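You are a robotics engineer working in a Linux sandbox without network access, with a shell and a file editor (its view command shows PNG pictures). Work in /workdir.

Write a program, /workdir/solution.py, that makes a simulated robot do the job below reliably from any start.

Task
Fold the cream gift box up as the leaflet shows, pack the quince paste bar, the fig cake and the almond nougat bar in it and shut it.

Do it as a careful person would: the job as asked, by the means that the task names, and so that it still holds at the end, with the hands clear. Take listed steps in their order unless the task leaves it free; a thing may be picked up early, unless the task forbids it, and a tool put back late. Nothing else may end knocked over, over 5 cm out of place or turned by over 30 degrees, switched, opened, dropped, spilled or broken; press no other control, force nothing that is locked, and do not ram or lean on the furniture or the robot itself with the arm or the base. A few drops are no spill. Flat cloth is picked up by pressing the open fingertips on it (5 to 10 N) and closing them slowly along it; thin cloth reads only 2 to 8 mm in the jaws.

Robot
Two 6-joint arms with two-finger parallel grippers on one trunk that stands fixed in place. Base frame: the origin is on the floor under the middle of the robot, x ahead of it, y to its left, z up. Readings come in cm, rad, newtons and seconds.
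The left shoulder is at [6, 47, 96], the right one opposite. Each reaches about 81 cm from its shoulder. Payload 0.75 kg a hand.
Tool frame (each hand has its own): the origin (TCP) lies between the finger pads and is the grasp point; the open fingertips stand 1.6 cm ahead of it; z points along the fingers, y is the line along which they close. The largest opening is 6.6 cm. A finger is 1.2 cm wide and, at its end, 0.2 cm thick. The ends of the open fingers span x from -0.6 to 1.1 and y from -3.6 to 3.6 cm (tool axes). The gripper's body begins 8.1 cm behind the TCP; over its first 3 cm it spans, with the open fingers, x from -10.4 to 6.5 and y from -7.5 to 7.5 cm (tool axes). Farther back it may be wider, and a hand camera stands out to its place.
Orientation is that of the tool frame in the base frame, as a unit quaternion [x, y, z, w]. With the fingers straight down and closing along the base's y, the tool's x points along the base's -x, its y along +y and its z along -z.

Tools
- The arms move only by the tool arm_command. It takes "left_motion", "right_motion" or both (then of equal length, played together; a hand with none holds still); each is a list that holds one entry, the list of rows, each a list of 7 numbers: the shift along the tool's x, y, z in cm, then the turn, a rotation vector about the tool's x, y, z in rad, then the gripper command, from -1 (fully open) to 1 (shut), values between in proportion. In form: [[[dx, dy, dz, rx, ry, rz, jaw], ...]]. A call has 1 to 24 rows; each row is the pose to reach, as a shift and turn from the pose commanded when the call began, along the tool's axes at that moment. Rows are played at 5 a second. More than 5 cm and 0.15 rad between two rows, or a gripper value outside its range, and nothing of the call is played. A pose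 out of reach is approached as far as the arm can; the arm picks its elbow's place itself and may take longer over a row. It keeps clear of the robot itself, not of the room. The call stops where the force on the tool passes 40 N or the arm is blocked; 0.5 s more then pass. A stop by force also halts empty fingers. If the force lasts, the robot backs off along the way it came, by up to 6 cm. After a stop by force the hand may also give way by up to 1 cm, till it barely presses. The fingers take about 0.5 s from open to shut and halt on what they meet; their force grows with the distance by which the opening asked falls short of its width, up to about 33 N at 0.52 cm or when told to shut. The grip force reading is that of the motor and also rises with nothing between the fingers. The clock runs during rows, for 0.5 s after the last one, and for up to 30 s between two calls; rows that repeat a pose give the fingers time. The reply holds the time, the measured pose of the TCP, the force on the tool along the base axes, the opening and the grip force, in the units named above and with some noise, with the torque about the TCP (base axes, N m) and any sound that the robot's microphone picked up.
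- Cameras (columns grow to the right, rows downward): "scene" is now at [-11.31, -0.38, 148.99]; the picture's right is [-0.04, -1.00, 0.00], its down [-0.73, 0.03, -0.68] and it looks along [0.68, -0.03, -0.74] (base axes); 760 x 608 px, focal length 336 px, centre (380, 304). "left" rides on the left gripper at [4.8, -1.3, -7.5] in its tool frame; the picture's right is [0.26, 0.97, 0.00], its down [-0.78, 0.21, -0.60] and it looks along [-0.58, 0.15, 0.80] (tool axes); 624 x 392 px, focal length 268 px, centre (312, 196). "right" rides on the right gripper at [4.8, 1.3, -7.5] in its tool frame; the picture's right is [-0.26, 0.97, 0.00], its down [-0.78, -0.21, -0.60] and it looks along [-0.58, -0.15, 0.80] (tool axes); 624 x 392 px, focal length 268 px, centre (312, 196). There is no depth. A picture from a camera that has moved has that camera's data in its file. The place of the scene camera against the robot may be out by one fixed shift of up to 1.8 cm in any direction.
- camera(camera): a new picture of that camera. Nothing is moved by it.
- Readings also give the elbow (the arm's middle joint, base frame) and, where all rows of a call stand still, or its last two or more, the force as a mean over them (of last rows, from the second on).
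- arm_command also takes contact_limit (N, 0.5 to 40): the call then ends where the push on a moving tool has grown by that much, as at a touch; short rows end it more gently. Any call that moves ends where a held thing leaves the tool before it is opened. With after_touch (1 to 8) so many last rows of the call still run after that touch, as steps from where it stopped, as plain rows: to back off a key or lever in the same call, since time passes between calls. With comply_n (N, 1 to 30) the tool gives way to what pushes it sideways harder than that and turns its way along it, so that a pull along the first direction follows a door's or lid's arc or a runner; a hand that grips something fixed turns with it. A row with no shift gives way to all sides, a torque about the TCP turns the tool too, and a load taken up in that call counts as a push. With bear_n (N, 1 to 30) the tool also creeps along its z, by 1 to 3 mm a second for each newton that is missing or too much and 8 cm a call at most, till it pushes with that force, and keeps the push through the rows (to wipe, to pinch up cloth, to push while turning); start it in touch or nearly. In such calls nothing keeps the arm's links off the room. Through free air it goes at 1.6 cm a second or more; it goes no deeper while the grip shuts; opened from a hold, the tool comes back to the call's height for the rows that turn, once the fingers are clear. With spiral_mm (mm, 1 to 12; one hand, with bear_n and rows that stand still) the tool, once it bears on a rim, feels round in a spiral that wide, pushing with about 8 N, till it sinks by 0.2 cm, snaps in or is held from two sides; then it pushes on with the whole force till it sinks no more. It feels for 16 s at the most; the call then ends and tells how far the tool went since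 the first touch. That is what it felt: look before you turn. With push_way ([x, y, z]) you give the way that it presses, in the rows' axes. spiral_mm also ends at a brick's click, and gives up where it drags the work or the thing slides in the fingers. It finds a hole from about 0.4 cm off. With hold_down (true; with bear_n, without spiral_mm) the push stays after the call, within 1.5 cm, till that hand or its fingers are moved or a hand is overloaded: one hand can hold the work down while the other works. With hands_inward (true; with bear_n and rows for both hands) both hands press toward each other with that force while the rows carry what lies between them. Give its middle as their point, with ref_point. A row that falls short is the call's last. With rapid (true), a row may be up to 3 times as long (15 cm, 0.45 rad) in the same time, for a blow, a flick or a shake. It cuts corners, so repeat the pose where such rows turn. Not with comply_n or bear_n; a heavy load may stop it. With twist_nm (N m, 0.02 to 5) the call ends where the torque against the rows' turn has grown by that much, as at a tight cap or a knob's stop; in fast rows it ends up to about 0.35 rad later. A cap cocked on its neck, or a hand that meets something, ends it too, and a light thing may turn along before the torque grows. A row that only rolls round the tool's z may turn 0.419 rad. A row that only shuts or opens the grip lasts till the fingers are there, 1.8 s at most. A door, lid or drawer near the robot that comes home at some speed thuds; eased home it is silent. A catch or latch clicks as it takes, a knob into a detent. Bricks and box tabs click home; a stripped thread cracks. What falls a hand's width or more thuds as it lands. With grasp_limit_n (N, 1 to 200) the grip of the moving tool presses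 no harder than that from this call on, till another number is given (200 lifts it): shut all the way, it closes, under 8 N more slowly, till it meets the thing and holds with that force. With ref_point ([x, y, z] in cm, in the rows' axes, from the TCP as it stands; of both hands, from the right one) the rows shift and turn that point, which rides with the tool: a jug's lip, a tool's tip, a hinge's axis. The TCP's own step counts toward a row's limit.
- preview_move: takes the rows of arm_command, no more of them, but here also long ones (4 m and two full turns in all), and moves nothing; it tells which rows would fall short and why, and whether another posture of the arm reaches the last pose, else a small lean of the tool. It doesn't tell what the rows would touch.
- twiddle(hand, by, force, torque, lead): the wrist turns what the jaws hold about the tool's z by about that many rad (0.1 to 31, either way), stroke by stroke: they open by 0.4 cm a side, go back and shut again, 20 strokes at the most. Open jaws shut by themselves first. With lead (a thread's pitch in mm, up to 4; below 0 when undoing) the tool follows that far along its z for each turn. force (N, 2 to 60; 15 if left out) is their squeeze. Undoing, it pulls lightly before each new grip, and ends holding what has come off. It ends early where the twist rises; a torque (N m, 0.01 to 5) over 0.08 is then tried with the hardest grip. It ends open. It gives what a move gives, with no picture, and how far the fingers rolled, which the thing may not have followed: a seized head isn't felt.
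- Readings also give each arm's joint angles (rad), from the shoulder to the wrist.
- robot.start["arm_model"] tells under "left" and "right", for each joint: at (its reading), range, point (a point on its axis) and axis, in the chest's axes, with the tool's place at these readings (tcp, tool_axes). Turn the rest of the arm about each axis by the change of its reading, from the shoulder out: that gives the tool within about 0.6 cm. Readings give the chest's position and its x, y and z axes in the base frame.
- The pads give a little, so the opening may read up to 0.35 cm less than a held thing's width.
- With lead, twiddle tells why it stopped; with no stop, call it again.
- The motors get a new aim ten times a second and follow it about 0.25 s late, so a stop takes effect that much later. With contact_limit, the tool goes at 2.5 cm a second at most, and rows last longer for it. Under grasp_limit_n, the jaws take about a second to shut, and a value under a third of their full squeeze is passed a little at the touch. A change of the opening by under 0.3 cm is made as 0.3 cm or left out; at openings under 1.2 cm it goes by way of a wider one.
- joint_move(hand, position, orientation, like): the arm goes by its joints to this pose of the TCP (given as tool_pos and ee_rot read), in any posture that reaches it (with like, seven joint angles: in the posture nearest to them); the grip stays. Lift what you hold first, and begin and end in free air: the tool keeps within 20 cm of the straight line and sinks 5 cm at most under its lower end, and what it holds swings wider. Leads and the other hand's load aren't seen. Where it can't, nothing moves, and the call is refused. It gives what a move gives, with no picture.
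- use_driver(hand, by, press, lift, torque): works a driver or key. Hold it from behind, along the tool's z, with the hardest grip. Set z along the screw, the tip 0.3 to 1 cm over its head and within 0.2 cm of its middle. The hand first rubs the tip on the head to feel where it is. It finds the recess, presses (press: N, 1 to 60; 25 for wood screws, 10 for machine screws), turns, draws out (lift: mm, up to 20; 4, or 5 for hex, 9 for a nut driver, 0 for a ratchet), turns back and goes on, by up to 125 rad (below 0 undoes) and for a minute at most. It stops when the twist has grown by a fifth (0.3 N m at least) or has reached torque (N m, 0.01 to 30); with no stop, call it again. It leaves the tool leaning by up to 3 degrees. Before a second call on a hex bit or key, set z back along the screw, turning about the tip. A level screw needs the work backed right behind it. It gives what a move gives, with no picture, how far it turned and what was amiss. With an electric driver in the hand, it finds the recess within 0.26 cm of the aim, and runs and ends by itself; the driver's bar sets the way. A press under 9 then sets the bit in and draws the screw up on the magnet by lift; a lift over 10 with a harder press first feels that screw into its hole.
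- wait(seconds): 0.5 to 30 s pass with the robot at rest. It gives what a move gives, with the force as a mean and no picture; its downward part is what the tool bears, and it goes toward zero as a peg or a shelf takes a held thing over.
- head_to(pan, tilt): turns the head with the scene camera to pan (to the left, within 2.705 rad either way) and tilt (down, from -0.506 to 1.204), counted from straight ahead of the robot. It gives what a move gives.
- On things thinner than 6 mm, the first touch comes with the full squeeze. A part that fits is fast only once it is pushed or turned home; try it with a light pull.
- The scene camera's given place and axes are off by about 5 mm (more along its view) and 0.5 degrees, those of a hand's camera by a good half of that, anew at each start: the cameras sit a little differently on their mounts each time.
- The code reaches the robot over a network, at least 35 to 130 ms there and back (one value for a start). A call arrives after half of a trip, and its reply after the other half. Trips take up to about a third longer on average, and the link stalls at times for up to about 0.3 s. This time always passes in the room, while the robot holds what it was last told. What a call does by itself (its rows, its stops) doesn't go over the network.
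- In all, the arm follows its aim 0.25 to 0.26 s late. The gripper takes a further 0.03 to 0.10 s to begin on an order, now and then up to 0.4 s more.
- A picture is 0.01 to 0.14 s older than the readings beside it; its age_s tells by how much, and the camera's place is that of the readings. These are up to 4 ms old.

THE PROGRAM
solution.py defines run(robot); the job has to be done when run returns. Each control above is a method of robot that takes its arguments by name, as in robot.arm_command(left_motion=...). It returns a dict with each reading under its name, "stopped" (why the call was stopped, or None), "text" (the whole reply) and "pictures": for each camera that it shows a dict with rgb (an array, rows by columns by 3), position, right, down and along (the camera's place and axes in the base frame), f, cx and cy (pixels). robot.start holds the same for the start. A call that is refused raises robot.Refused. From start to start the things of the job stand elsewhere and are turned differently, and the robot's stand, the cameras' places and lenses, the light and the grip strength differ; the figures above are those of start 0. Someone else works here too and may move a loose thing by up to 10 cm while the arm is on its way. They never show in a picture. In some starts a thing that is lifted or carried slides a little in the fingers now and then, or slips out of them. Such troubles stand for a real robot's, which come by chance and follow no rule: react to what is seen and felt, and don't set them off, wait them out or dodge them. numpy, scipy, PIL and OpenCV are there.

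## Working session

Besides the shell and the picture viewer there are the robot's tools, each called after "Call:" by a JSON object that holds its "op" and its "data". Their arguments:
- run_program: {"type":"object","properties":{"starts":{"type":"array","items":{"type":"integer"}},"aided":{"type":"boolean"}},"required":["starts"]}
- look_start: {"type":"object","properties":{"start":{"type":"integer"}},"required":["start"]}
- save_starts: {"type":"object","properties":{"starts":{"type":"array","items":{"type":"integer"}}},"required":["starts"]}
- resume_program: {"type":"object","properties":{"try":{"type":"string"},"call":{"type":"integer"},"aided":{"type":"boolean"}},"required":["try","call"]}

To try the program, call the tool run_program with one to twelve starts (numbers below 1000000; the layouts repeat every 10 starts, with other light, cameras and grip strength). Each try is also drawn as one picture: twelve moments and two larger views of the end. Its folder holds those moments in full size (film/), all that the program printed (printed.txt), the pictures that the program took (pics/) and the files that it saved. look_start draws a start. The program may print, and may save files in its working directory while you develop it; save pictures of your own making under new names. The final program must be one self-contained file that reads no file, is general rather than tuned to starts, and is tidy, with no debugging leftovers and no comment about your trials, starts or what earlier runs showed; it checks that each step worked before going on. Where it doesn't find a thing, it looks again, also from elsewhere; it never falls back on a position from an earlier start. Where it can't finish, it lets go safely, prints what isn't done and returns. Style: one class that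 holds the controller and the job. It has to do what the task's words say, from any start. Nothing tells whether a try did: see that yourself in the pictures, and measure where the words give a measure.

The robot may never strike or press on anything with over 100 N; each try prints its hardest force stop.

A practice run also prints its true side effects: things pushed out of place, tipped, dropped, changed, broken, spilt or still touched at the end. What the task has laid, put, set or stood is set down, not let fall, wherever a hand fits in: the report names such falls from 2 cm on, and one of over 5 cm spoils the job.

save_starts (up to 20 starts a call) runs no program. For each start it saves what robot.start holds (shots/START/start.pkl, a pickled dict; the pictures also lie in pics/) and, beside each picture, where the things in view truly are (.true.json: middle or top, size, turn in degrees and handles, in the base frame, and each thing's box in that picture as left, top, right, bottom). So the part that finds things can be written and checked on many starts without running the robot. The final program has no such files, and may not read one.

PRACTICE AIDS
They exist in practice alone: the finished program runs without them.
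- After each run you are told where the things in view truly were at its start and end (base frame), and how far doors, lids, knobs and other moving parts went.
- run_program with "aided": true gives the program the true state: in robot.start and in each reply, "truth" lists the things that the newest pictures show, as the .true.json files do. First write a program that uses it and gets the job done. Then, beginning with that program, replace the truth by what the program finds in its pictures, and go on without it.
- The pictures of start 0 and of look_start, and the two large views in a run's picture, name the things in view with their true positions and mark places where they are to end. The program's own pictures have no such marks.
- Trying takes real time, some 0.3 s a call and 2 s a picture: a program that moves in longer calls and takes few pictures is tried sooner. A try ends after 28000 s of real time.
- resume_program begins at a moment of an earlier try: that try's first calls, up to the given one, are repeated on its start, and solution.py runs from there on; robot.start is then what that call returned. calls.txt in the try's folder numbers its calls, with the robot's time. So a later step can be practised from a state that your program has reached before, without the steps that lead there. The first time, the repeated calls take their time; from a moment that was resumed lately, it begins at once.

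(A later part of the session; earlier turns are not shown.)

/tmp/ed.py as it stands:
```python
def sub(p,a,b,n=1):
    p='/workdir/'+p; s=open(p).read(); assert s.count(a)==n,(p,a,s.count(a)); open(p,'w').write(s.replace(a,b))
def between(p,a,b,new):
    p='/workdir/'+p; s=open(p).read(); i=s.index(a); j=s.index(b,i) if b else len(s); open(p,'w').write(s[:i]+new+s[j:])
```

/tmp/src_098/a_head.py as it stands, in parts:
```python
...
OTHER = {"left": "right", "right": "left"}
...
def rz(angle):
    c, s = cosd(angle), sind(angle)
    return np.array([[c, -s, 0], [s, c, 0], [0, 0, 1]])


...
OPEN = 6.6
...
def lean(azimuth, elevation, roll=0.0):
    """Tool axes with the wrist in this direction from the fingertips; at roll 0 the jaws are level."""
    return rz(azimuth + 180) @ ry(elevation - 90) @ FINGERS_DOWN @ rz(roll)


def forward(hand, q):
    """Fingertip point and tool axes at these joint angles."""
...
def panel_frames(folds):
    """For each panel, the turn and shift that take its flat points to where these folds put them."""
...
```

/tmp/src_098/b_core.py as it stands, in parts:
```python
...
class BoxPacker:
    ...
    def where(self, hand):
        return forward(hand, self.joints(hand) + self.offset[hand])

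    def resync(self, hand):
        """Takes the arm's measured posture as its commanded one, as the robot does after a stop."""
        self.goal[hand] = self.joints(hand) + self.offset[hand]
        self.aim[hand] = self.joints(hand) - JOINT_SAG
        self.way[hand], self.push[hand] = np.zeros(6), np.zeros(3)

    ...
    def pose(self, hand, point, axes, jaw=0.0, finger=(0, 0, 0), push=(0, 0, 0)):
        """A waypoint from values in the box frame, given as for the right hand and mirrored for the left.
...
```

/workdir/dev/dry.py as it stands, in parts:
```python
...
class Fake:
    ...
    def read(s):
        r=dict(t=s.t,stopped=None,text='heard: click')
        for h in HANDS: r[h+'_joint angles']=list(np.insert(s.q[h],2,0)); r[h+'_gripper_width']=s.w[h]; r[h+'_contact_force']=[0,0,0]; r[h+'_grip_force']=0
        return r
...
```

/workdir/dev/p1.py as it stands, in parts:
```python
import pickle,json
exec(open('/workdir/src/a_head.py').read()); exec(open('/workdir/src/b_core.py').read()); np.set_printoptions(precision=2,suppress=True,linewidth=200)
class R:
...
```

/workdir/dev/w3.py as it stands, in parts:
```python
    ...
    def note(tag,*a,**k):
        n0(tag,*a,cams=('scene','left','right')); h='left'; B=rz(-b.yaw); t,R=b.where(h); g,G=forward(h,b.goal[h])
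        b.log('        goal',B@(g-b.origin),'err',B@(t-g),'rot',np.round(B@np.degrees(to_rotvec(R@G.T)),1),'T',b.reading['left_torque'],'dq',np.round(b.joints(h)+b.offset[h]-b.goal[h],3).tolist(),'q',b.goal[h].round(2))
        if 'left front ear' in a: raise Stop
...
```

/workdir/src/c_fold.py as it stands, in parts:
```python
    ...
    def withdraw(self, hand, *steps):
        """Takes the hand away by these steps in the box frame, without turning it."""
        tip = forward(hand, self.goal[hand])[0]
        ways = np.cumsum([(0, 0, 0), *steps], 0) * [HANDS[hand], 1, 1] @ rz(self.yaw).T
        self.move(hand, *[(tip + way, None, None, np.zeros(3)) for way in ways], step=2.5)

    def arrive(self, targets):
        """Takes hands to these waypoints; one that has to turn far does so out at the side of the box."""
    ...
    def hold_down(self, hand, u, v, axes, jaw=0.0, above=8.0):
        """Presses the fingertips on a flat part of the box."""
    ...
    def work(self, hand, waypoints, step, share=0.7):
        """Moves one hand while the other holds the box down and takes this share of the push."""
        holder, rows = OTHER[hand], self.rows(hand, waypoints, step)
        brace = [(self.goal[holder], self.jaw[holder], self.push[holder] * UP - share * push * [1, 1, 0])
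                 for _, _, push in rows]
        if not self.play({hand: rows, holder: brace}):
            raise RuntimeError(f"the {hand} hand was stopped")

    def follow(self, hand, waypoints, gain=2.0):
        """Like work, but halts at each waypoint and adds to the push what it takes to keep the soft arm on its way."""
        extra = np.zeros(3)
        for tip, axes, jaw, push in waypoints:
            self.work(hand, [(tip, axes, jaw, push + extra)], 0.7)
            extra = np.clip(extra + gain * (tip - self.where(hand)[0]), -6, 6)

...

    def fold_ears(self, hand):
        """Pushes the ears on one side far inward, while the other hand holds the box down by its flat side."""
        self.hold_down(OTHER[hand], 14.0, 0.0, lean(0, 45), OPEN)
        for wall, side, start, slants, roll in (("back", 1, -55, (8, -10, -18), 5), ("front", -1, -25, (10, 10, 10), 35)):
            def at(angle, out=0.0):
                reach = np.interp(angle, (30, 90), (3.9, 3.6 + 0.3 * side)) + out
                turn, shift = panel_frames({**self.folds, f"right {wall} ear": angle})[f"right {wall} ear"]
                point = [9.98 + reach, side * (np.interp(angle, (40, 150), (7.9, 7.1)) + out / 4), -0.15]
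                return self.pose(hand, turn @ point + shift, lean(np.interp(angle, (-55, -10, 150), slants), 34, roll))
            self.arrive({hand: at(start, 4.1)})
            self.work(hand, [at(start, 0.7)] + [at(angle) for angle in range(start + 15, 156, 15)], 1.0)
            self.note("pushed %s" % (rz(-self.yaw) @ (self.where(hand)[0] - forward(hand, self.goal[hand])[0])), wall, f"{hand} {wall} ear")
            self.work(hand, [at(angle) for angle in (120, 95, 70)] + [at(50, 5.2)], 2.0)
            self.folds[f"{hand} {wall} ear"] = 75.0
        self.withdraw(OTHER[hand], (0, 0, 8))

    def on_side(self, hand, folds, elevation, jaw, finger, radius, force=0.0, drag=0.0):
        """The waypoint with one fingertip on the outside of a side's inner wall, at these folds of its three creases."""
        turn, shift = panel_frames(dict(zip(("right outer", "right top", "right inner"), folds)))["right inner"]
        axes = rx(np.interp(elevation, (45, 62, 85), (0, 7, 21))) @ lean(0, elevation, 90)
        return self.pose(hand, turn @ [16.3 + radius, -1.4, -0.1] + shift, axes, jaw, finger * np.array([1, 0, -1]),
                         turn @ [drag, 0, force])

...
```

```bash
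cd /workdir && cat src/e_shut.py src/f_job.py src/z_dev.py
```

```text
    # ---------------------------------------------------------------------------------- shutting

    def on_lid(self, hand, fold, point, axes, jaw=0.0, finger=(0, 0, 0), push=(0, 0, 0)):
        """A waypoint that rides on the lid: point and axes are counted from its hinge, with the lid upright."""
        return self.pose(hand, LID_HINGE + rx(fold) @ point, rx(fold) @ axes, jaw, rx(fold) @ finger, push)

    def on_tuck(self, hand, lid, fold, jaw=0.0, back=0.0, force=0.0):
        """The waypoint with the jaws astride the tuck flap, or that far back from there."""
        axes = rx(fold) @ lean(0, 18, 180)
        point = [4.8, -0.15, 11.17 - 0.03 * force] + rx(fold) @ [0, 0, 2.2] - back * axes[:, 2]
        return self.on_lid(hand, lid, point, axes, jaw, push=-force * UP)

    def on_wing(self, hand, lid, jaw, push=(0, 0, 0)):
        """The waypoint with the lid and a wing that is folded against it between the jaws."""
        return self.on_lid(hand, lid, [6.5, -0.15 - 0.3 * jaw, 7.9], lean(5, 20, 180), jaw, push=push)

    def hold_tuck(self, hand):
        """Pinches the tuck flap, sets the lid upright and the box in its place by it, and holds the box down."""
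        lid, fold = self.folds["lid"], self.folds.get("tuck", 0.0)
        self.arrive({hand: self.on_tuck(hand, lid, fold, 4.0, 8.0)})
        self.confirm()
        self.touch(hand, self.on_tuck(hand, lid, fold, 4.0), step=1.5, settle=True)
        self.move(hand, self.on_tuck(hand, lid, fold), hold=3)
        self.note("pinched %.2f" % self.width(hand), "lid", "tuck")
        self.check_pinch(hand)
        self.move(hand, *[self.on_tuck(hand, part * lid, fold, force=lid / 5) for part in np.linspace(1, 0, 7)], step=1.0)
        origin, yaw = self.work_place()
        self.origin, self.yaw = np.clip(self.origin, origin - 1.2, origin + 1.2), np.clip(self.yaw, yaw - 3, yaw + 3)
        self.move(hand, self.on_tuck(hand, 0, fold), self.on_tuck(hand, 0, fold, force=12), step=0.7)
        self.folds.update(lid=0.0, tuck=fold)
        self.note("held", "lid", "tuck")

    def let_go_lid(self, hand):
        """Opens the jaws that hold the lid a little and draws them out to the side."""
        tip, outward = forward(hand, self.goal[hand])[0], rz(self.yaw) @ [HANDS[hand], 0, 0]
        self.move(hand, *[(tip + way * outward, None, jaw, np.zeros(3))
                          for way, jaw in ((0, 2.0), (0, 2.0), (3, 2.4), (6, 3.0), (10, 3.0))], step=1.0)

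    def crease_tuck(self, hand):
        """Bends the pinched tuck flap far forward and back to where it will rest."""
        self.move(hand, *[self.on_tuck(hand, 0, fold, force=12) for fold in range(0, 127, 9)],
                  *[self.on_tuck(hand, 0, fold, force=(fold - 50) / 7) for fold in range(120, 49, -10)], step=1.0)
        self.folds["tuck"] = 50.0
        self.note("creased", "lid", "tuck", "right wing")

    def fold_wing(self, hand, hold=0):
        """Pushes a wing forward from behind and pinches it to the lid, while the other hand holds the tuck flap."""
        def at(fold, radius=3.0, force=0.0):
            along, normal = rz(-fold) @ [1, 0, 0], rz(-fold) @ FRONT
            point = [9.2, 0, 7.9] + radius * along - 0.3 * normal
            return self.on_lid(hand, 0, point, lean(0, 20, 180), np.clip(1.2 - point[1], 0, OPEN), FRONT, force * normal)

        self.hold_tuck(OTHER[hand])
        self.arrive({hand: at(-18, 8.0)})
        self.work(hand, [at(-30), at(-5)], 0.7)
        self.follow(hand, [at(fold, force=min(2 + fold / 20, 4.5)) for fold in range(10, 137, 14)])
        self.note("136", "lid", f"{hand} wing")
        self.work(hand, [at(155, 2.8, 4.5)] + [self.on_wing(hand, 0, 0.0)] * (3 + hold), 0.6)
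        self.check_pinch(hand, 2)
        self.folds[f"{hand} wing"] = 94.0

    def crease_lid(self):
        """Folds the right wing, for just so long that it springs back to a right angle, and the tuck flap."""
        self.fold_wing("right", hold=7)
        self.let_go_lid("right")
        self.note("out", "lid", "right wing", "tuck")
        if self.folds["tuck"] < 35:
            self.crease_tuck("left")
        self.let_go_lid("left")

    def lid_creased(self):
        self.inspect("lid", "tuck")
        return "right wing" in self.folds and self.folds["tuck"] > 35

    def lower_lid(self):
        """Folds the left wing and swings the lid half shut, where the left hand is left holding it loosely."""
        self.fold_wing("left")
        lids = range(0, 46, 3)
        self.move_both({"left": [self.on_wing("left", lid, AJAR) for lid in lids],
                        "right": [self.on_tuck("right", lid, self.folds["tuck"], force=12 - lid / 4) for lid in lids]})
        self.folds["lid"] = 45.0
        self.note("half %.2f" % self.width("left"), "lid", "tuck", "left wing", "right wing")
        self.let_go_lid("right")
        self.note("right out", "lid", "left wing", "right wing", "tuck")

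    def on_top(self, lid, above=0.0, force=0.0):
        """The right hand's waypoint with its fingertips on the outside of the lid."""
        return self.pose("right", LID_HINGE + rx(lid) @ [-1.0, 0.5 + above, 8.6], lean(-85, 47), push=-force * UP)

    def tuck_in(self):
        """The left hand lowers the lid while the right one holds the tuck flap in, so that it passes behind the front wall.

        This goes in one quick stroke, since the left hand has to press its wing flat for as long as it lasts.
        """
        def behind(lid, fold, radius, force=0.0):
            point = LID_HINGE + rx(lid) @ [-6.3, 0, 11.17] + rx(lid + fold) @ [0, 0.45, radius]
            return self.pose("right", point, lean(-85, 47), push=force * rx(lid + fold) @ FRONT)

        self.arrive({"right": behind(45, 15, 5.5)})
        self.touch("right", behind(45, 30, 3.6), behind(45, 55, 3.2), step=0.8)
        self.note("touch", "lid", "tuck")
        stroke = {"left": [], "right": []}
        for lid, fold in [(45, fold) for fold in range(65, 116, 10)] + [(lid, 122) for lid in range(47, 72, 3)]:
            force = min(fold / 12 - 3, 7)
            stroke["right"].append(behind(lid, fold, np.interp(lid, (60, 71), (3.2, 2.6)), force))
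            stroke["left"].append(self.on_wing("left", lid, AJAR * (fold < 70), -0.7 * force * (UP + rx(lid + fold) @ FRONT)))
        stroke["left"].append(self.on_wing("left", 71, AJAR, -2 * UP - 3 * rx(193) @ FRONT))
        self.move_both(stroke, step=9.0)
        self.note("71", "lid", "tuck", "left wing")
        self.move_both({"right": [behind(70, 100, 2.4), behind(70, 65, 2.2), behind(70, 10, 2.0), self.on_top(70, 1.8), self.on_top(71)],
                        "left": [self.on_wing("left", 71, AJAR, -2 * UP)]}, step=0.8)
        self.note("on top", "lid", "tuck")
        self.let_go_lid("left")
        self.note("left out", "lid", "tuck", "left wing")
        self.move("right", self.on_top(80, force=4), self.on_top(90, force=5), step=0.4)
        self.note("90", "lid", "tuck")
        self.withdraw("right", (0, 0, 3), (0, 0, 6))
        self.withdraw("left", (4, 0, 8))
        self.folds.update(lid=90.0, tuck=90.0)
        self.note("free", "lid", "tuck", "left wing", "right wing")

    def shut(self):
        self.lower_lid()
        self.mark("half")
        self.tuck_in()

    def press_lid(self):
        self.arrive({"right": self.on_top(90, 6.0)})
        self.confirm()
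        self.touch("right", self.on_top(90, 2.0), step=1.5, settle=True)
        self.touch("right", self.on_top(90, force=4), self.on_top(90, force=18), step=0.5, hold=2)
        self.note(f"home {self.tipbox('right')}", "lid", "tuck")
        self.withdraw("right", (0, 0, 3), (0, 0, 6))

    def is_shut(self):
        self.inspect("lid", "tuck")
        return self.folds["lid"] > 78 and self.folds["tuck"] > 76

    # --------------------------------------------------------------------------------------- job

    def back_off(self):
        """Lets go and draws the hands back along their fingers, then upward; one that holds the box down goes last."""
        for hand in sorted(HANDS, key=lambda hand: -self.push[hand][2]):
            self.resync(hand)
            tip, axes = self.where(hand)
            jaw = min(self.width(hand) + 2.5, OPEN)
            for back in (8, 5, 2, 0):
                try:
                    self.move(hand, (tip, axes, jaw), (tip,), (tip - back * axes[:, 2],), (tip - back * axes[:, 2] + back * UP,),
                              step=1.5, grasp_limit_n=200)
                    break
                except RuntimeError:
                    continue

    def recentre(self, slack):
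        """Brings the box back to its place if it has been pushed more than this far from there."""
        origin, yaw = self.work_place()
        if np.linalg.norm(self.origin - origin) > slack or abs(wrap(self.yaw - yaw)) > 3 * slack:
            if self.folds.get("front", 0) > 22:
                self.slide_box("right")
            else:
                self.park()
                self.place_blank()

    def achieve(self, goal, step, check, slack=2.2):
        """Does a step, with the box within slack of its place, and repeats it until the check finds that it has worked."""
        for _ in range(4):
            try:
                if self.ready:
                    self.recentre(slack)
                step()
            except RuntimeError as trouble:
                print(f"{goal}: {trouble}")
                self.back_off()
            if check():
                return
        raise RuntimeError(f"{goal} did not work")

    def stands(self, least, *names):
        """A check that these creases stay folded at least so far."""
        return lambda: self.inspect(*names) > least

    def steps(self):
        """The job in the leaflet's order: each goal, the step that reaches it and its check."""
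        return [
            ("laying out the work", self.prepare, lambda: self.ready),
            ("raising the front wall", self.raise_front, self.stands(22, "front")),
            ("folding the front wall", self.fold_front, self.stands(54, "front"), 7.0),
            ("raising the back wall", self.raise_back, self.stands(32, "back")),
            ("folding the back wall", self.fold_back, self.stands(62, "back")),
            *[(f"folding the {hand} ears", partial(self.fold_ears, hand),
               self.stands(55, f"{hand} front ear", f"{hand} back ear"), 1.5) for hand in HANDS],
            *[(f"raising the {hand} side", partial(self.raise_side, hand), self.stands(28, f"{hand} outer")) for hand in HANDS],
            *[(f"latching the {hand} side", partial(self.close_side, hand), partial(self.side_latched, hand)) for hand in HANDS],
            ("packing", self.pack, lambda: len(self.look_into_box()) == len(WRAPPERS)),
            ("creasing the lid's flaps", self.crease_lid, self.lid_creased, 4.0),
            ("shutting the lid", self.shut, self.is_shut, 9.0),
            ("pressing the lid home", self.press_lid, self.is_shut, np.inf),
        ]

    def do_job(self):
        left = self.steps()
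        try:
            while left:
                self.achieve(*left[0])
                del left[0]
            print("The box is folded, packed and shut.")
        except (RuntimeError, ValueError, cv2.error, self.robot.Refused) as trouble:
            print(f"Giving up, since {trouble}. Not done: {', '.join(goal for goal, *_ in left)}.")
            self.back_off()
        with suppress(RuntimeError):
            self.park()


import os, pickle, base64, time, traceback
np.set_printoptions(precision=2,suppress=True,linewidth=200)
def short(n): return n.replace('right ','R').replace('left ','L').replace('front ear','fe').replace('back ear','be')
class Counter:
    def __init__(s,r,n): s.r=r; s.n=n; s.start=r.start; s.Refused=r.Refused; s.T={}; s.seen=[]; s.fresh=set(); s.f=open('log.txt','w'); s.note(r.start)
    def note(s,r):
        if r.get('truth') and r.get('pictures'):
            s.seen=[]
            for t in r['truth']:
                n=t['name'].replace('cream gift box ','').replace('cream gift box','box').replace(' wall','').replace('lid wing','wing').replace(' flap',''); s.T[n]=t; s.seen.append(n); s.fresh.add(n)
    def __getattr__(s,k):
        def f(**kw):
            s.n+=1; r=getattr(s.r,k)(**kw)
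            if k=='preview_move': return r
            if k!='camera': s.fresh=set()
            s.note(r)
            extra=[l for l in r.get('text','').split('\n') if l.strip() and not l.startswith(('stops so','t:','left_','right_','chest','head','left joints','right joints','truth'))]
            if k!='camera' and (extra or r.get('stopped')): print(f'   #{s.n} TEXT',str(extra)[:300],file=s.f); s.f.flush()
            return r
        return f
class Dev(BoxPacker):
    def log(s,*a): print(f"#{s.robot.n} {s.reading['t']:.0f}s",*a,file=s.robot.f); s.robot.f.flush()
    def mark(s,name):
        name=name.replace('the ','').replace(' ','_')
        while os.path.exists(f'state_{name}.pkl') and not getattr(s,'dry',0): name+='+'
        st={k:v for k,v in s.__dict__.items() if k not in('robot','reading','dry','VERB','note') and not callable(v)}
        pickle.dump((s.robot.n,st),open(f'state_{name}.pkl','wb')); s.log('MARK',name)
    def truth(s,tag='',cam='scene',take=True):
        if take: s.take(cam)
        T=s.robot.T
        if 'box' in T:
            b=T['box']; s.log('TRUE',tag,b['centre'],b['yaw'],b['tilt'],{n:round(T[n]['now']) for n in s.robot.seen if 'now' in T[n] and abs(T[n]['now'])>1.5})
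    def note(s,tag,*names,cams=('scene',)):
        for c in cams: s.robot.camera(camera=c)
        T=s.robot.T
        def derive():
            b=T.get('box',{})
            for w,sg in (('front',-1),('back',1)):
                if w in s.robot.fresh or not b or b['centre']==0: continue
                es=[]
                for h in HANDS:
                    n=f'{h} {w} ear'
                    if n in s.robot.fresh:
                        v=sg*(rz(-b['yaw'])@(np.array(T[n]['centre'])-b['centre']))[1]-5.75; bb=2.75*sind(T[n]['now'])
                        es.append(np.degrees(np.arccos(np.clip(v/np.hypot(2.68,bb),-1,1))-np.arctan2(bb,2.68)))
                if es: T[w]={'now':np.mean(es)+0.0,'derived':1}; s.robot.fresh.add(w)
        for c in HANDS:
            if any(n not in s.robot.fresh for n in names): derive()
            if any(n not in s.robot.fresh for n in names): s.robot.camera(camera=c)
        derive(); b=T.get('box',{})
        s.log('  ',tag,' '.join(short(n)+':'+(('~' if 'derived' in T[n] else '')+str(round(T[n]['now'])) if n in s.robot.fresh else '?') for n in names),'box',b.get('centre'),b.get('yaw'),*(['tilt',b['tilt']] if b.get('tilt') else []),'F',np.int32(rz(-s.yaw)@s.reading['left_contact_force']),np.int32(rz(-s.yaw)@s.reading['right_contact_force']))
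    def keep(s,views,names):
        if getattr(s,'dry',0): return
        st={k:s.__dict__[k] for k in('origin','yaw','folds','offset','mount_error','far','table')}
        pickle.dump(([{k:(np.uint8(v.clip(0,255)) if k in('red','green','blue','card','wood') else v) for k,v in w.items() if k!='slopes'} for w in views],names,st,{n:s.robot.T[n] for n in s.robot.fresh}),open(f'insp_{s.robot.n}.pkl','wb'))
    def inspect(s,*names): r=super().inspect(*names); s.report('INSPECT',names+('front','back')); return r
    def achieve(s,goal,step,check,*a):
        done=s.__dict__.setdefault('done',[])
        if goal in done: return
        def chk():
            ok=check()
            if ok: done.append(goal)
            s.mark(goal+('' if ok else ' failed')); return ok
        super().achieve(goal,step,chk,*a)
    def report(s,tag,free):
        T=s.robot.T; b=T.get('box')
        if b and b['centre']!=0: s.log('  ',tag,'at',s.origin[:2].round(1),'err',s.origin[:2]-b['centre'][:2],round(s.yaw-b['yaw'],1),' '.join(f"{short(k)}:{s.folds.get(k,0):.0f}/{round(T[k]['now']) if k in s.robot.fresh else '?'}" for k in s.folds if k in free or k in s.robot.fresh and abs(T[k]['now']-s.folds[k])>7))
    VERB=False; DATA=[]
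    def play(s,paths,**k):
        ok=super().play(paths,**k)
        for h in paths: s.DATA.append((h,s.aim[h].copy(),s.joints(h),s.reading[h+'_contact_force'],s.reading.get(h+'_torque'),s.push[h]))
        return ok
    def work(s,h,*a,**k):
        super().work(h,*a,**k)
        if s.VERB:
            t,R=s.where(h); g,G=forward(h,s.goal[h]); B=rz(-s.yaw)
            s.log('      w goal',B@(g-s.origin),'err',B@(t-g),'rot',np.round(B@np.degrees(to_rotvec(R@G.T)),1),'push',np.round(B@s.push[h]),'F',np.round(B@s.reading[h+'_contact_force']),'holder err',B@(s.where(OTHER[h])[0]-forward(OTHER[h],s.goal[OTHER[h]])[0]),np.round(B@s.reading[OTHER[h]+'_contact_force']))
    def see_packet(s,name,view,*a):
        p=super().see_packet(name,view,*a); t=s.robot.T.get(name)
        if p is None: s.log('   see',name[:3],view['camera'],'None',t and t['centre'])
        elif t and a: s.log('   see',name[:3],view['camera'],'err',p[:2]-t['centre'][:2],round(wrap(p[2]-t['yaw'],180),1))
        return p
    def pick(s,hand,name,*a):
        ok=super().pick(hand,name,*a); s.log('pick',name[:3],ok,'width',s.width(hand),'grip',s.reading.get(hand+'_grip_force')); return ok
    def in_place(s):
        ok=super().in_place()
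        if not ok: s.truth('MOVED bare %.2f'%s.bare,take=False)
        elif s.bare>0.06: s.log('   confirm bare %.2f'%s.bare)
        return ok
    def look_into_box(s):
        r=super().look_into_box(); s.log('   in box',{k[:3]:round(v,1) for k,v in r.items()}); return r
    def carry(s,hand,name,place,way,*a):
        ok=super().carry(hand,name,place,way,*a); s.robot.camera(camera='scene'); t=s.robot.T.get(name,{}); s.log('carry',name[:3],ok,place,'->',way[-1][0][:2],'tilt %.0f slant %.0f lift %.1f'%(*np.degrees(np.arcsin(way[0][1][2,[1,0]])),(way[1][0]-way[0][0])[2]),'true',t.get('centre'),t.get('yaw'),t.get('tilt')); return ok
    def tipbox(s,h): return rz(-s.yaw)@(s.where(h)[0]-s.origin)
    def calibrate(s):
        t=time.process_time(); fit=super().calibrate()
        s.log('CAL n',{c:sum(x['camera']==c for x in s.sightings) for c in s.mount_error},'chi %.2f max %.1f'%(np.sqrt(np.mean(fit.fun[30:]**2)),abs(fit.fun).max()),'box',s.origin,round(s.yaw,1),'cpu %.1f'%(time.process_time()-t))
        s.truth('cal',take=False)
    def drag(s,points,middle,turn):
        s.log('DRAG from',s.origin[:2],round(s.yaw),'turn %.0f'%turn,'to',middle[:2],{h:p[:2].tolist() for h,p in points.items()},'far',s.far); super().drag(points,middle,turn)
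def run(robot):
    n,st=pickle.loads(base64.b64decode(STATE)) if STATE else (0,{})
    b=Dev(Counter(robot,n)); b.__dict__.update(st); b.VERB=False
    b.__dict__.setdefault('latched',set())
    import builtins; globals()['print']=lambda *a,**k: builtins.print(*a,**k) if k else b.log('PRINT',*a)
    try: script(b)
    except Exception: b.log('FAILED',traceback.format_exc()[-700:])
```

```bash
cd /workdir && cat src/d_pack.py; sh dev/logs.sh 104; sh dev/logs.sh 105; sh dev/logs.sh 106
```

```text
    # ----------------------------------------------------------------------------------- packets

    def see_packet(self, name, view, near=(42.0, 0.0), span=58.0):
        """The packet's x, y and yaw, or None."""
        pose, top = self.camera_pose(view), self.origin[2] + PACKET[2]
        score, place = match_packet(view, pose, name, np.array([*near[:2], top]), span, 0.5, range(0, 180, 15), self.far)
        if score > 0.8:
            score, place = match_packet(view, pose, name, np.array([*place[:2], top]), 1.0, 0.1,
                                        place[2] + np.arange(-15, 16, 1.5), self.far)
        return place if score > 1.0 else None

    def find_packets(self, names):
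        """Finds these packets on the table with the scene camera; for one that is hidden, the hands go and look as well."""
        found = {}
        for spot in (None, (27, -42), (38, -22), (48, -36), (24, -26)):
            if spot:
                self.fly({hand: (*self.room_pose(hand, (*spot, 25), -165, 80), OPEN) for hand in HANDS})
            for camera in ("scene", *HANDS) if spot else ("scene",):
                view = self.take(camera)
                places = {name: self.see_packet(name, view) for name in names if name not in found}
                found.update({name: place for name, place in places.items() if place is not None})
                if len(found) == len(names):
                    return found
        raise RuntimeError(" and ".join(f"the {name}" for name in names if name not in found) + " cannot be found")

    def look_into_box(self):
        """The u of each packet whose wrapper shows in the opening of the box."""
        self.park()
        view = self.take("scene")
        self.locate(view)
        u, v = np.mgrid[-9:9:0.2, -5:5:0.2]
        seen = colours(view, self.box_camera(view), np.dstack([u, v, 0 * u + 5.3]))
        return {name: u[mask].mean() for name in WRAPPERS if (mask := has_hue(name, *seen)).mean() > 0.012}

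    def clear_of_leaflet(self, tip, axes):
        x, y, _ = (tip + (HAND_CORNERS - TIP) @ axes.T).T
        return not ((x > self.far - 1.5) & (abs(y) < 30)).any()

    def can_take(self, hand, way):
        """Whether the arm can come down to the first of these (tip, axes), pass through them all and rise from the last."""
        try:
            q = np.array([[inverse(hand, tip + [dx, 0, z], axes) for tip, axes in way] for dx, z in ((-0.4, 0), (-0.4, 10), (0.6, 10))])
        except RuntimeError:
            return False
        return (abs(np.diff(q, axis=1)).max() < 1.0 and abs(q[..., 5]).max() < 2.8 and q[..., 1].max() < 1.12
                and q[..., 4].min() > 0.25 and all(self.clear_of_leaflet(*pose) for pose in way)
                and self.can_follow(hand, [q[1, 0], *q[0], q[1, -1]]))

    def plan_carry(self, hand, place, target, holds, onward=()):
        """Waypoints from the packet's place to the target, with the first of these holds that the arm can keep.

        The arm must also be able to go on from over the target to the points in onward.
        """
        least = wrap(target[2] - place[2], 180)
        for hold, turn in itertools.product(holds, (least, least - np.copysign(180, least))):
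            start, end = (np.array([*point[:2], self.origin[2] + grasp_height(hold)]) for point in (place, target))
            way = [(start + part * (end - start) + 2.5 * UP, rz(target[2] - (1 - part) * turn) @ hold)
                   for part in np.linspace(0, 1, 6)]
            way = [(start, way[0][1]), *way, (end, way[-1][1])]
            if self.can_take(hand, way[:-1] + [(point, way[-1][1]) for point in onward or [end]]):
                return way
        return None

    def rake(self, hand, name, place):
        """Draws a packet that no grip can reach some way toward the middle of the hand's room, with both fingertips behind it."""
        wanted = np.degrees(np.arctan2(-36 * HANDS[hand] - place[1], 42 - place[0]))
        quarter = round((wanted - place[2]) / 90)
        heading = place[2] + 90 * quarter
        forth = rz(heading) @ [1, 0, 0]
        behind = np.array([*place[:2], self.origin[2] + 1.0]) - PACKET[quarter % 2] / 2 * forth
        for elevation, roll in itertools.product((70, 60, 50, 85, 100, 115, 130), (0, 180)):
            axes = lean(heading, elevation, roll)
            first, last = behind - 2.8 * forth, behind + 5.0 * forth
            if self.can_take(hand, [(first, axes), (last, axes)]):
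                self.fly({hand: (first + 9.5 * UP, axes, 3.0)})
                self.touch(hand, (first + 2 * UP,), step=2.0, settle=True)
                self.touch(hand, (first,), (last,), (last - 1.5 * forth,), step=0.8)
                self.move(hand, (last - 1.5 * forth + 9.5 * UP,), step=2.0)
                return
        raise RuntimeError(f"the {name} is out of reach")

    def pick(self, hand, name, place, axes):
        """Looks at the packet from close by and takes it gently by its long sides; False if it is not there."""
        def over(height):
            return np.array([*place[:2], self.origin[2] + height])

        self.fly({hand: (over(10.5), axes, OPEN)})
        for _ in range(4):
            self.move(hand, (over(5), axes, OPEN), step=2.0, settle=True)
            seen = self.see_packet(name, self.take(hand), place, 7.0)
            if seen is None or abs(wrap(seen[2] - place[2], 180)) > 12:
                break
            axes, shift, place = rz(wrap(seen[2] - place[2], 180)) @ axes, np.hypot(*(seen - place)[:2]), seen
            if shift < 1.2:
                if (self.move(hand, (over(3), axes), (over(grasp_height(axes)),), step=1.0, settle=True)
                        and self.move(hand, (None, None, 0.0), hold=7, grasp_limit_n=3.5)
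                        and abs(self.width(hand) - PACKET[1]) < 0.7):
                    return True
                break
        self.move(hand, (None, None, OPEN), (forward(hand, self.goal[hand])[0] + 9 * UP,), grasp_limit_n=200)
        return False

    def carry(self, hand, name, place, way, over_box=()):
        """Takes a packet from its place along the way, and on over the box if that is still there, and sets it down.

        Returns False if it did not get there.
        """
        if not self.pick(hand, name, place, way[0][1]):
            return False
        lifted = forward(hand, self.goal[hand])[0] + way[1][0] - way[0][0]
        held = self.move(hand, (lifted,), *way[2:-1], step=2.0, settle=True) and self.width(hand) > PACKET[1] - 0.6
        if held and over_box and self.in_place():
            way = over_box
            held = self.move(hand, *way[:-1], step=2.0, settle=True) and self.width(hand) > PACKET[1] - 0.6
        held = (held and self.move(hand, (np.minimum(way[-2][0], way[-1][0] + 1.5 * UP),), step=1.0, settle=True)
                and self.move(hand, way[-1], step=0.5, hold=1))
        self.move(hand, (None, None, max(self.width(hand), PACKET[1]) + 0.6), hold=2)
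        self.move(hand, (forward(hand, self.goal[hand])[0] + 9 * UP,), step=2.0)
        self.move(hand, (None, None, OPEN), grasp_limit_n=200)
        return held

    def lay_aside(self, name, places, failures):
        """Carries a packet to a free spot at the side; after failures it tries other holds.

        The box is first slid away from a packet that lies too near it to be taken.
        """
        holds = [rz(flip) @ rx(tilt) @ ry(slant) @ FINGERS_DOWN
                 for tilt in (0, 7, -7) for slant in (0, 15, -15, 30, -30) for flip in (0, 180)]
        place = places[name]
        hand = "left" if place[1] > (self.origin[1] if self.latched else 0.0) else "right"
        if self.latched and abs(place[1] - self.origin[1]) < 20:
            self.slide_box(OTHER[hand], place[1] + 23 * HANDS[hand])
            self.park()
        spots = [np.array([x, -46 * HANDS[hand], -50 * HANDS[hand]]) for x in range(34, 57)]
        spot = min(spots, key=lambda spot: abs(spot[0] - place[0]) + 100 * sum(
            max(0, 11 - np.hypot(*(spot - places[other])[:2])) for other in places if other != name))
        way = self.plan_carry(hand, place, spot, holds[2 * failures:] + holds[:2 * failures])
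        try:
            if way and failures % 3 < 2:
                return self.carry(hand, name, place, way)
            self.rake(hand, name, place)
        except RuntimeError as trouble:
            print(f"laying the {name} aside: {trouble}")
            self.back_off()
        return failures % 3 < 2 and not way

    def clear_room(self, names):
        """Lays these packets out of the way of the hands and of the blank, turned so that they can be carried into the box."""
        failures = dict.fromkeys(names, 0)
        for _ in range(12):
            places = self.find_packets(names)
            astray = [name for name, (x, y, yaw) in places.items()
                      if not (42 < abs(y) < 52 and 31 < x < 59 and abs(wrap(yaw - np.copysign(50, y), 180)) < 20)]
            if not astray:
                return places
            failures[astray[0]] += not self.lay_aside(astray[0], places, failures[astray[0]])
            self.park()
        raise RuntimeError("the packets could not be laid out of the way")

    def pack(self):
        """Lays the packets side by side in the box."""
        for _ in range(9):
            packed = self.look_into_box()
            if len(packed) == len(WRAPPERS):
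                return
            places = self.clear_room([name for name in WRAPPERS if name not in packed])
            self.recentre(3.0)
            name = max(places, key=lambda name: places[name][1])
            hand = "left" if places[name][1] > 0 else "right"
            slot = max(SLOTS, key=lambda u: min([3.0] + [abs(u - other) for other in packed.values()]))
            hold = rz(-90) @ lean(-90, 75, 180)
            beside, inside = (self.at([u, v, grasp_height(hold)]) for u, v in ((HANDS[hand] * 23.0, 0.0), (slot, 0.35)))
            onward = [beside + 9.2 * UP, inside + 9.2 * UP, inside + CARD * UP]
            way = self.plan_carry(hand, places[name], np.array([*beside[:2], self.yaw + 90]), [hold], onward)
            if not way:
                raise RuntimeError(f"the {name} cannot be carried into the box")
            self.carry(hand, name, places[name], way, [(point,) for point in onward])
            self.withdraw(hand, (16, -3, 2))
        raise RuntimeError("the packets could not all be packed")
== 104_start68
#208 325s    pinched 0.19 front:76 box [34.6, -0.7, 74.4] -86.0 tilt 2 F [-3 -2  0] [-5  5 -5]
#215 331s    INSPECT at [37.4  0. ] err [0.52 0.14] -0.2 front:72/? Rfe:12/5 back:89/?
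#226 345s    arrived back:~93 Lbe:-38 box [37.0, 0.0, 74.1] -90.0 F [-1 -5  3] [ 5 -5 25]
#226 345s         goal [-14.32  12.51   3.23] err [ 0.09  0.23 -0.33] rot [-0.5  0.1  0.1]
#227 345s    TRACK back 14 [-0.2   0.09  0.  ] -0.0 {'front': 72, 'Rfe': 12, 'back': 88, 'lid': 5, 'Lbe': -38, 'Rbe': -32, 'Lfe': 0}
#230 346s    start back:~93 Lbe:-37 box [37.0, 0.0, 74.1] -90.0 F [ 2  9 -5] [ 6 -5 25]
#230 346s         goal [-12.37   9.72   3.26] err [-0.41  0.17 -0.18] rot [0.2 0.2 0.6]
#233 348s    -25 back:~96 Lbe:-14 box [37.0, 0.0, 74.1] -90.0 F [ 1  8 -7] [ 6 -5 26]
#233 348s         goal [-13.39   7.7    3.28] err [-0.51  0.38  0.01] rot [0.5 0.3 0.5]
#236 350s    5 back:~95 Lbe:11 box [37.0, 0.0, 74.2] -90.0 F [ 3  7 -8] [ 5 -5 25]
#236 350s         goal [-13.89   5.74   3.3 ] err [-0.23  0.04  0.13] rot [ 0.1  0.2 -0. ]
#239 351s    35 back:~94 Lbe:31 box [37.0, 0.0, 74.2] -90.0 F [ 2  6 -7] [ 5 -6 26]
#239 351s         goal [-13.35   3.79   3.32] err [-0.34  0.14  0.17] rot [0.4 0.2 0.3]
#242 352s    65 back:~96 Lbe:40 box [37.0, 0.0, 74.3] -89.0 tilt 1 F [-4  3  4] [ 6 -4 26]
#242 352s         goal [-11.9    2.37   2.92] err [-1.1   1.19  0.29] rot [ 0.3 -0.   2.3]
#245 354s    95 back:~91 Lbe:98 box [37.0, 0.0, 74.2] -89.0 F [-4 -4  3] [ 4 -4 24]
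#245 354s         goal [-9.94  1.86  2.44] err [-0.12 -0.15  0.05] rot [ 0.4  0.4 -0.4]
#248 355s    125 back:90 Lbe:126 box [37.0, 0.0, 74.2] -89.0 F [-4 -4  4] [ 4 -4 24]
#248 355s         goal [-7.99  2.4   1.94] err [-0.22 -0.16  0.04] rot [0.  0.4 0. ]
#251 357s    155 back:88 Lbe:153 box [37.0, 0.0, 74.2] -89.0 F [-4 -6  4] [ 5 -4 24]
#251 357s         goal [-6.57  3.84  1.52] err [-0.19 -0.19  0.16] rot [-0.   0.5  0.1]
#254 359s    out back:~87 Lbe:78 box [37.0, 0.0, 74.1] -89.0 F [ 3  4 -7] [ 5 -5 24]
#254 359s         goal [-16.06  -1.     3.2 ] err [-0.13  0.06  0.17] rot [0.4 0.4 0.3]
#257 361s    arrived front:~71 Lfe:-1 box [37.0, 0.0, 74.1] -89.0 F [2 2 2] [ 6 -4 24]
#257 361s         goal [-17.1  -10.19   2.02] err [-0.03  0.02  0.19] rot [0.4 0.3 0. ]
#258 361s    TRACK front 16 [-0.22  0.13  0.  ] -2.4 {'front': 72, 'Rfe': 12, 'back': 89, 'lid': 5, 'Lbe': 75, 'Rbe': -32, 'Lfe': 0}
#261 362s    start front:~71 Lfe:-1 box [37.0, 0.0, 74.1] -89.0 F [-3 -3  4] [ 4 -4 24]
#261 362s         goal [-14.02  -8.83   2.47] err [-0.1  -0.13  0.03] rot [-0.1  0.2 -0.1]
#264 364s    5 front:~75 Lfe:12 box [37.0, 0.0, 74.2] -89.0 F [ 0 -3 -5] [ 4 -4 24]
#264 364s         goal [-13.89  -6.68   3.16] err [ 0.04 -0.54 -0.14] rot [-0.2  0.4 -0.6]
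#267 365s    35 front:~77 Lfe:36 box [37.0, 0.0, 74.2] -89.0 F [-4 -5  3] [ 4 -5 25]
#267 365s         goal [-13.31  -4.85   3.75] err [ 0.05 -0.37 -0.06] rot [-0.2  0.1 -0.1]
#270 367s    65 front:~77 Lfe:66 box [37.0, 0.0, 74.5] -90.0 tilt 2 F [-4 -5  3] [ 4 -3 25]
#270 367s         goal [-11.75  -3.65   3.71] err [-0.12 -0.1   0.11] rot [ 0.1 -0.   0. ]
#273 368s    95 front:~69 Lfe:98 box [37.0, 0.0, 74.2] -90.0 F [-4 -4  4] [ 5 -4 25]
#273 368s         goal [-9.99 -3.29  3.31] err [-0.22 -0.01 -0.02] rot [-0.1  0.1  0.1]
#276 369s    125 front:67 Lfe:125 box [37.0, 0.0, 74.2] -90.0 F [-4 -3  5] [ 4 -4 24]
#276 369s         goal [-8.33 -3.55  2.71] err [-0.11  0.13 -0.02] rot [-0.1  0.1  0.2]
#279 370s    155 front:66 Lfe:154 box [37.0, 0.0, 74.1] -90.0 F [0 2 2] [ 4 -3 25]
#279 370s         goal [-7.12 -4.58  1.95] err [-0.2   0.28  0.04] rot [0.3 0.2 0.2]
#282 372s    out front:~66 Lfe:79 box [37.0, 0.0, 74.2] -90.0 F [ 0 -1 -5] [ 5 -5 24]
#282 372s         goal [-15.93  -0.36   5.03] err [-0.14  0.   -0.02] rot [-0.2 -0.1  0.3]
== 105_start68
#208 325s    pinched 0.19 front:76 box [34.6, -0.8, 74.4] -86.0 tilt 2 F [-4 -3  0] [-5  4 -5]
#215 331s    INSPECT at [37.4  0. ] err [0.51 0.13] 0.6 front:72/? Rfe:12/5 back:90/?
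#227 353s    pushed [-0.14 -0.22  0.06] back:88 Lbe:154 box [36.9, -0.1, 74.1] -90.0 F [-4 -4  4] [ 5 -5 25]
#231 361s    pushed [-1.07  2.02  0.54] front:68 Lfe:121 box [36.9, -0.1, 74.1] -90.0 F [-6  1  8] [ 5 -4 25]
#239 370s    INSPECT at [37.6  0.2] err [0.58 0.2 ] 0.6 front:68/? Rfe:12/5 back:88/? Lbe:80/78 Lfe:62/62
#239 370s MARK folding_left_ears
#251 394s    pushed [ 0.07 -0.   -0.04] back:89 Rbe:158 box [37.1, 0.0, 74.1] -90.0 F [-3 -3 25] [ 4 -5  4]
#255 402s    pushed [ 0.37  0.32 -0.01] front:66 Rfe:150 box [37.1, 0.0, 74.1] -90.0 F [-3 -4 24] [0 3 2]
#263 411s    INSPECT at [37.6  0.1] err [0.51 0.2 ] 0.6 front:67/? Rfe:73/76 back:88/? Rbe:80/?
#263 411s MARK folding_right_ears
== 106_start68
#210 325s    pinched 0.19 front:76 box [34.5, -0.8, 74.4] -86.0 tilt 2 F [-4 -3  0] [-5  4 -5]
#210 325s         goal [-21.78  -1.34  15.  ] err [-0.06  0.06 -0.12] rot [ 0.3 -0.1 -0.1] T [-0.1, -0.1, 0.02] dq [-0.0, -0.001, 0.006, -0.003, -0.01, -0.001] q [ 0.74  0.13  1.95  0.07  1.01 -0.83]
#217 331s    INSPECT at [37.3  0. ] err [0.46 0.12] -0.3 front:72/? Rfe:12/5 back:89/?
#231 353s    pushed [-0.17 -0.24  0.08] back:89 Lbe:153 box [36.8, -0.1, 74.2] -90.0 F [-5 -5  4] [ 7 -6 26]
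#231 353s         goal [-6.57  3.85  1.52] err [-0.17 -0.24  0.08] rot [-0.1  0.4 -0.6] T [-0.25, 0.01, -0.03] dq [-0.002, -0.008, 0.007, -0.022, -0.003, 0.011] q [ 0.68  0.71  1.96  2.27  0.62 -2.63]
#237 361s    pushed [-1.02  1.91  0.64] front:67 Lfe:123 box [36.8, -0.1, 74.1] -90.0 F [-5  2  7] [ 6 -6 25]
#237 361s         goal [-7.12 -4.58  1.95] err [-1.02  1.91  0.64] rot [ 1.3 -0.8  1.9] T [-0.59, -0.42, 0.38] dq [-0.045, -0.013, 0.001, 0.001, 0.005, -0.018] q [ 0.65  0.7   1.98  1.7   0.83 -1.97]
#237 361s FAILED t):
  File "solution.py", line 1744, in run
    try: script(b)
         ~~~~~~^^^
  File "solution.py", line 1755, in script
    b.note=note; b.recentre(1.5); b.fold_ears('left')
                                  ~~~~~~~~~~~^^^^^^^^
  File "solution.py", line 1108, in fold_ears
    self.note("pushed %s" % (rz(-self.yaw) @ (self.where(hand)[0] - forward(hand, self.goal[hand])[0])), wall, f"{hand} {wall} ear")
    ~~~~~~~~~^^^^^^^^^^^^^^^^^^^^^^^^^^^^^^^^^^^^^^^^^^^^^^^^^^^^^^^^^^^^^^^^^^^^^^^^^^^^^^^^^^^^^^^^^^^^^^^^^^^^^^^^^^^^^^^^^^^^^^^
  File "solution.py", line 1754, in note
    if 'left front ear' in a: raise Stop
                              ^^^^^^^^^^
<run_path>.script.<locals>.Stop
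```

```bash
cd /workdir && ls runs/106_start68 runs/106_start68/pics | tail -30; cat dev/mont.py; cat dev/ears*.py; ls dev
```

```text
239_right.json
239_right.png
241_scene.json
241_scene.png
244_scene.json
244_scene.png
245_left.json
245_left.png
246_right.json
246_right.png
251_scene.json
251_scene.png
252_left.json
252_left.png
253_right.json
253_right.png
257_scene.json
257_scene.png
265_scene.json
265_scene.png
266_left.json
266_left.png
267_right.json
267_right.png
271_scene.json
271_scene.png
272_left.json
272_left.png
273_right.json
273_right.png
import sys,glob
from PIL import Image, ImageDraw
# usage: mont.py out cols scale files...
def mont(out,files,cols=2,scale=1.0,rot=True,crop=None):
    ims=[]
    for f in files:
        im=Image.open(f).convert('RGB')
        if rot and ('left' in f or 'right' in f): im=im.rotate(180)
        if crop and ('scene' in f or 'film' in f): im=im.crop(crop)
        ims.append((f,im))
    W=int(624*scale); H=int(392*scale)
    M=Image.new('RGB',(W*cols,H*((len(ims)+cols-1)//cols)))
    for i,(f,im) in enumerate(ims):
        k=min(W/im.width,H/im.height); im=im.resize((int(im.width*k),int(im.height*k)),Image.LANCZOS)
        ImageDraw.Draw(im).text((3,3),f.split('/')[-1],fill=(255,0,0))
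        M.paste(im,((i%cols)*W,(i//cols)*H))
    M.save(out)
if __name__=='__main__':
    mont(sys.argv[1],sys.argv[4:],int(sys.argv[2]),float(sys.argv[3]))
def script(b):
    b.ready=True
    for st in b.steps()[5:7]:
        b.achieve(st[0],st[1],(lambda c=st[2]: c() or 1),*st[3:])
base.py
base2.py
d.sh
dat.py
dry.py
e1.py
e2.py
e3.py
e4.py
e4b.py
e5.py
e6.py
e7.py
e8.py
ears.py
edge.py
end.py
final.py
fing.pkl
fold.py
full.py
geo.py
geo2.py
hand.py
i2.py
insp.py
l2.sh
last.sh
left.py
lint.py
logs.sh
mk.py
mont.py
off.py
ov.py
p1.py
p2.py
p3.py
pk.py
pk2.py
pk3.py
pk4.py
pk5.py
rest.py
s1.py
s10.py
s11.py
s12.py
s13.py
s14.py
s15.py
s16.py
s17.py
s18.py
s19.py
s2.py
s20.py
s21.py
s22.py
s23.py
s24.py
s25.py
s26.py
s27.py
s3.py
s4.py
s5.py
s6.py
s7.py
s8.py
s9.py
sc.py
scan.py
scan2.py
shut.py
shut2.py
shut3.py
side.py
stiff.py
t1.py
t10.py
t11.py
t12.py
t13.py
t14.py
t2.py
t3.py
t4.py
t5.py
t6.py
t7.py
t8.py
t9.py
tips.py
tr.py
vis0.py
w1.py
w2.py
w3.py
z.py
```

```bash
cd /workdir && ls -t runs/106_start68/pics/*.png | head -0; ls runs/106_start68/pics/*.png | sort | tail -12; python3 - <<'E'
from PIL import Image
import glob
fs=sorted(glob.glob('/workdir/runs/106_start68/pics/*.png'))
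sc=[f for f in fs if 'scene' in f][-1]; l=[f for f in fs if 'left' in f][-1]; r=[f for f in fs if 'right' in f][-1]
M=Image.new('RGB',(1560,1000))
M.paste(Image.open(sc).crop((260,200,460,400)).resize((780,780),Image.LANCZOS),(0,0))
M.paste(Image.open(l).rotate(180).resize((780,490),Image.LANCZOS),(780,0))
M.paste(Image.open(r).rotate(180).resize((780,490),Image.LANCZOS),(780,500))
M.save('/workdir/v/a.png'); print(sc,l,r)
E
```

```text
runs/106_start68/pics/245_left.png
runs/106_start68/pics/246_right.png
runs/106_start68/pics/251_scene.png
runs/106_start68/pics/252_left.png
runs/106_start68/pics/253_right.png
runs/106_start68/pics/257_scene.png
runs/106_start68/pics/265_scene.png
runs/106_start68/pics/266_left.png
runs/106_start68/pics/267_right.png
runs/106_start68/pics/271_scene.png
runs/106_start68/pics/272_left.png
runs/106_start68/pics/273_right.png
/workdir/runs/106_start68/pics/271_scene.png /workdir/runs/106_start68/pics/272_left.png /workdir/runs/106_start68/pics/273_right.png
```

View /workdir/v/a.png

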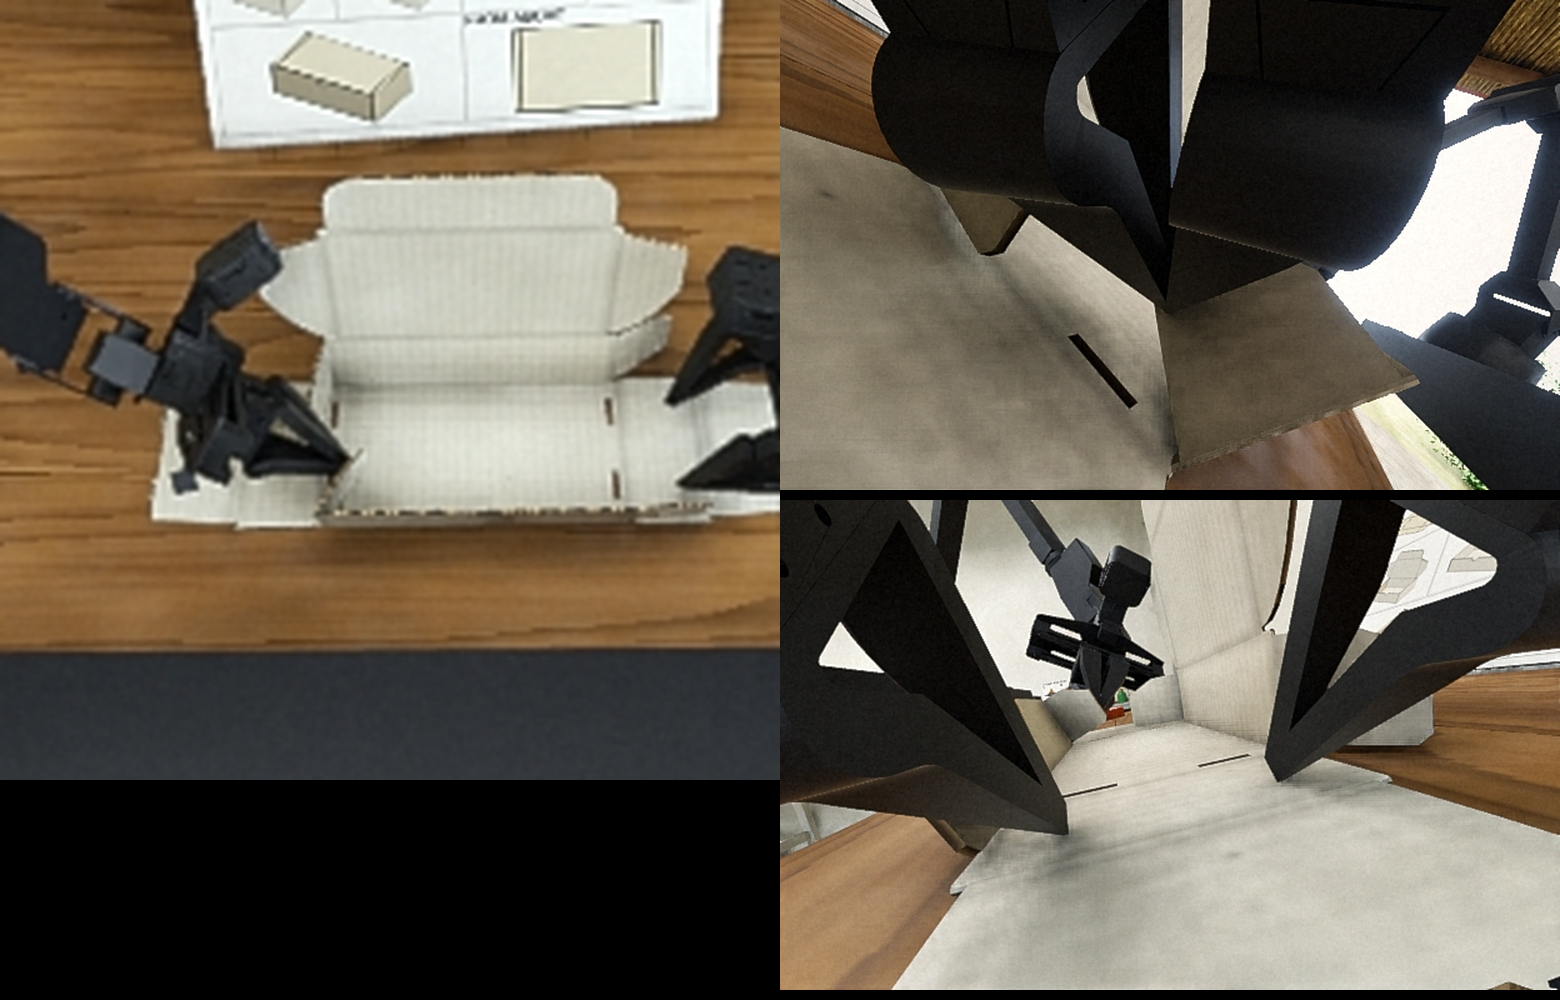

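```bash
cd /workdir && python3 - <<'E'
exec(open('/tmp/ed.py').read())
between('src/c_fold.py','    def fold_ears','    def on_side','''    def fold_ears(self, hand):
        """Pushes the ears on one side far inward, while the other hand holds the box down by its flat side."""
        self.hold_down(OTHER[hand], 14.0, 0.0, lean(0, 45), OPEN)
        for wall, side, start, slants, roll, heights in (("back", 1, -55, (8, -10, -18), 5, (7.9, 7.1)),
                                                         ("front", -1, -25, (10, 10, 10), 35, (8.2, 7.9))):
            def at(angle, out=0.0):
                reach = np.interp(angle, (30, 90), (3.9, 3.6 + 0.3 * side)) + out
                turn, shift = panel_frames({**self.folds, f"right {wall} ear": angle})[f"right {wall} ear"]
                point = [9.98 + reach, side * (np.interp(angle, (40, 150), heights) + out / 4), -0.15]
                return self.pose(hand, turn @ point + shift, lean(np.interp(angle, (-55, -10, 150), slants), 34, roll))
            self.arrive({hand: at(start, 4.1)})
            self.work(hand, [at(start, 0.7)] + [at(angle) for angle in range(start + 15, 156, 15)], 1.0)
            self.note("pushed %s" % (rz(-self.yaw) @ (self.where(hand)[0] - forward(hand, self.goal[hand])[0])), wall, f"{hand} {wall} ear")
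            if self.lag(hand) > 0.9:
                self.work(hand, [at(angle) for angle in (120, 95, 70, 50)], 2.0)
                self.follow(hand, [at(angle, -0.3) for angle in range(65, 156, 15)])
                self.note("again %s" % (rz(-self.yaw) @ (self.where(hand)[0] - forward(hand, self.goal[hand])[0])), wall, f"{hand} {wall} ear")
            self.work(hand, [at(angle) for angle in (120, 95, 70)] + [at(50, 5.2)], 2.0)
            self.folds[f"{hand} {wall} ear"] = 75.0
        self.withdraw(OTHER[hand], (0, 0, 8))

''')
sub('src/b_core.py','''    def resync(self, hand):''','''    def lag(self, hand):
        """How far the fingertips are from where they were sent."""
        return np.linalg.norm(self.where(hand)[0] - forward(hand, self.goal[hand])[0])

    def resync(self, hand):''')
E
FAR=62.5 sh dev/d.sh | grep -iE "ear|PRINT|FAILED"; python3 dev/mk.py dev/ears.py 101_start68 folding_back_wall
```

```text
  File "<string>", line 1108, in fold_ears
fold_ears L.f-|left back ear:-0.5 L.f+|left back ear:-0.3 L.d405|left wing:-0.6 L.cam|left inner:0.7 L.rail|left wing:0.4 L.f+|left wing:0.5
101_start68 call 203
```

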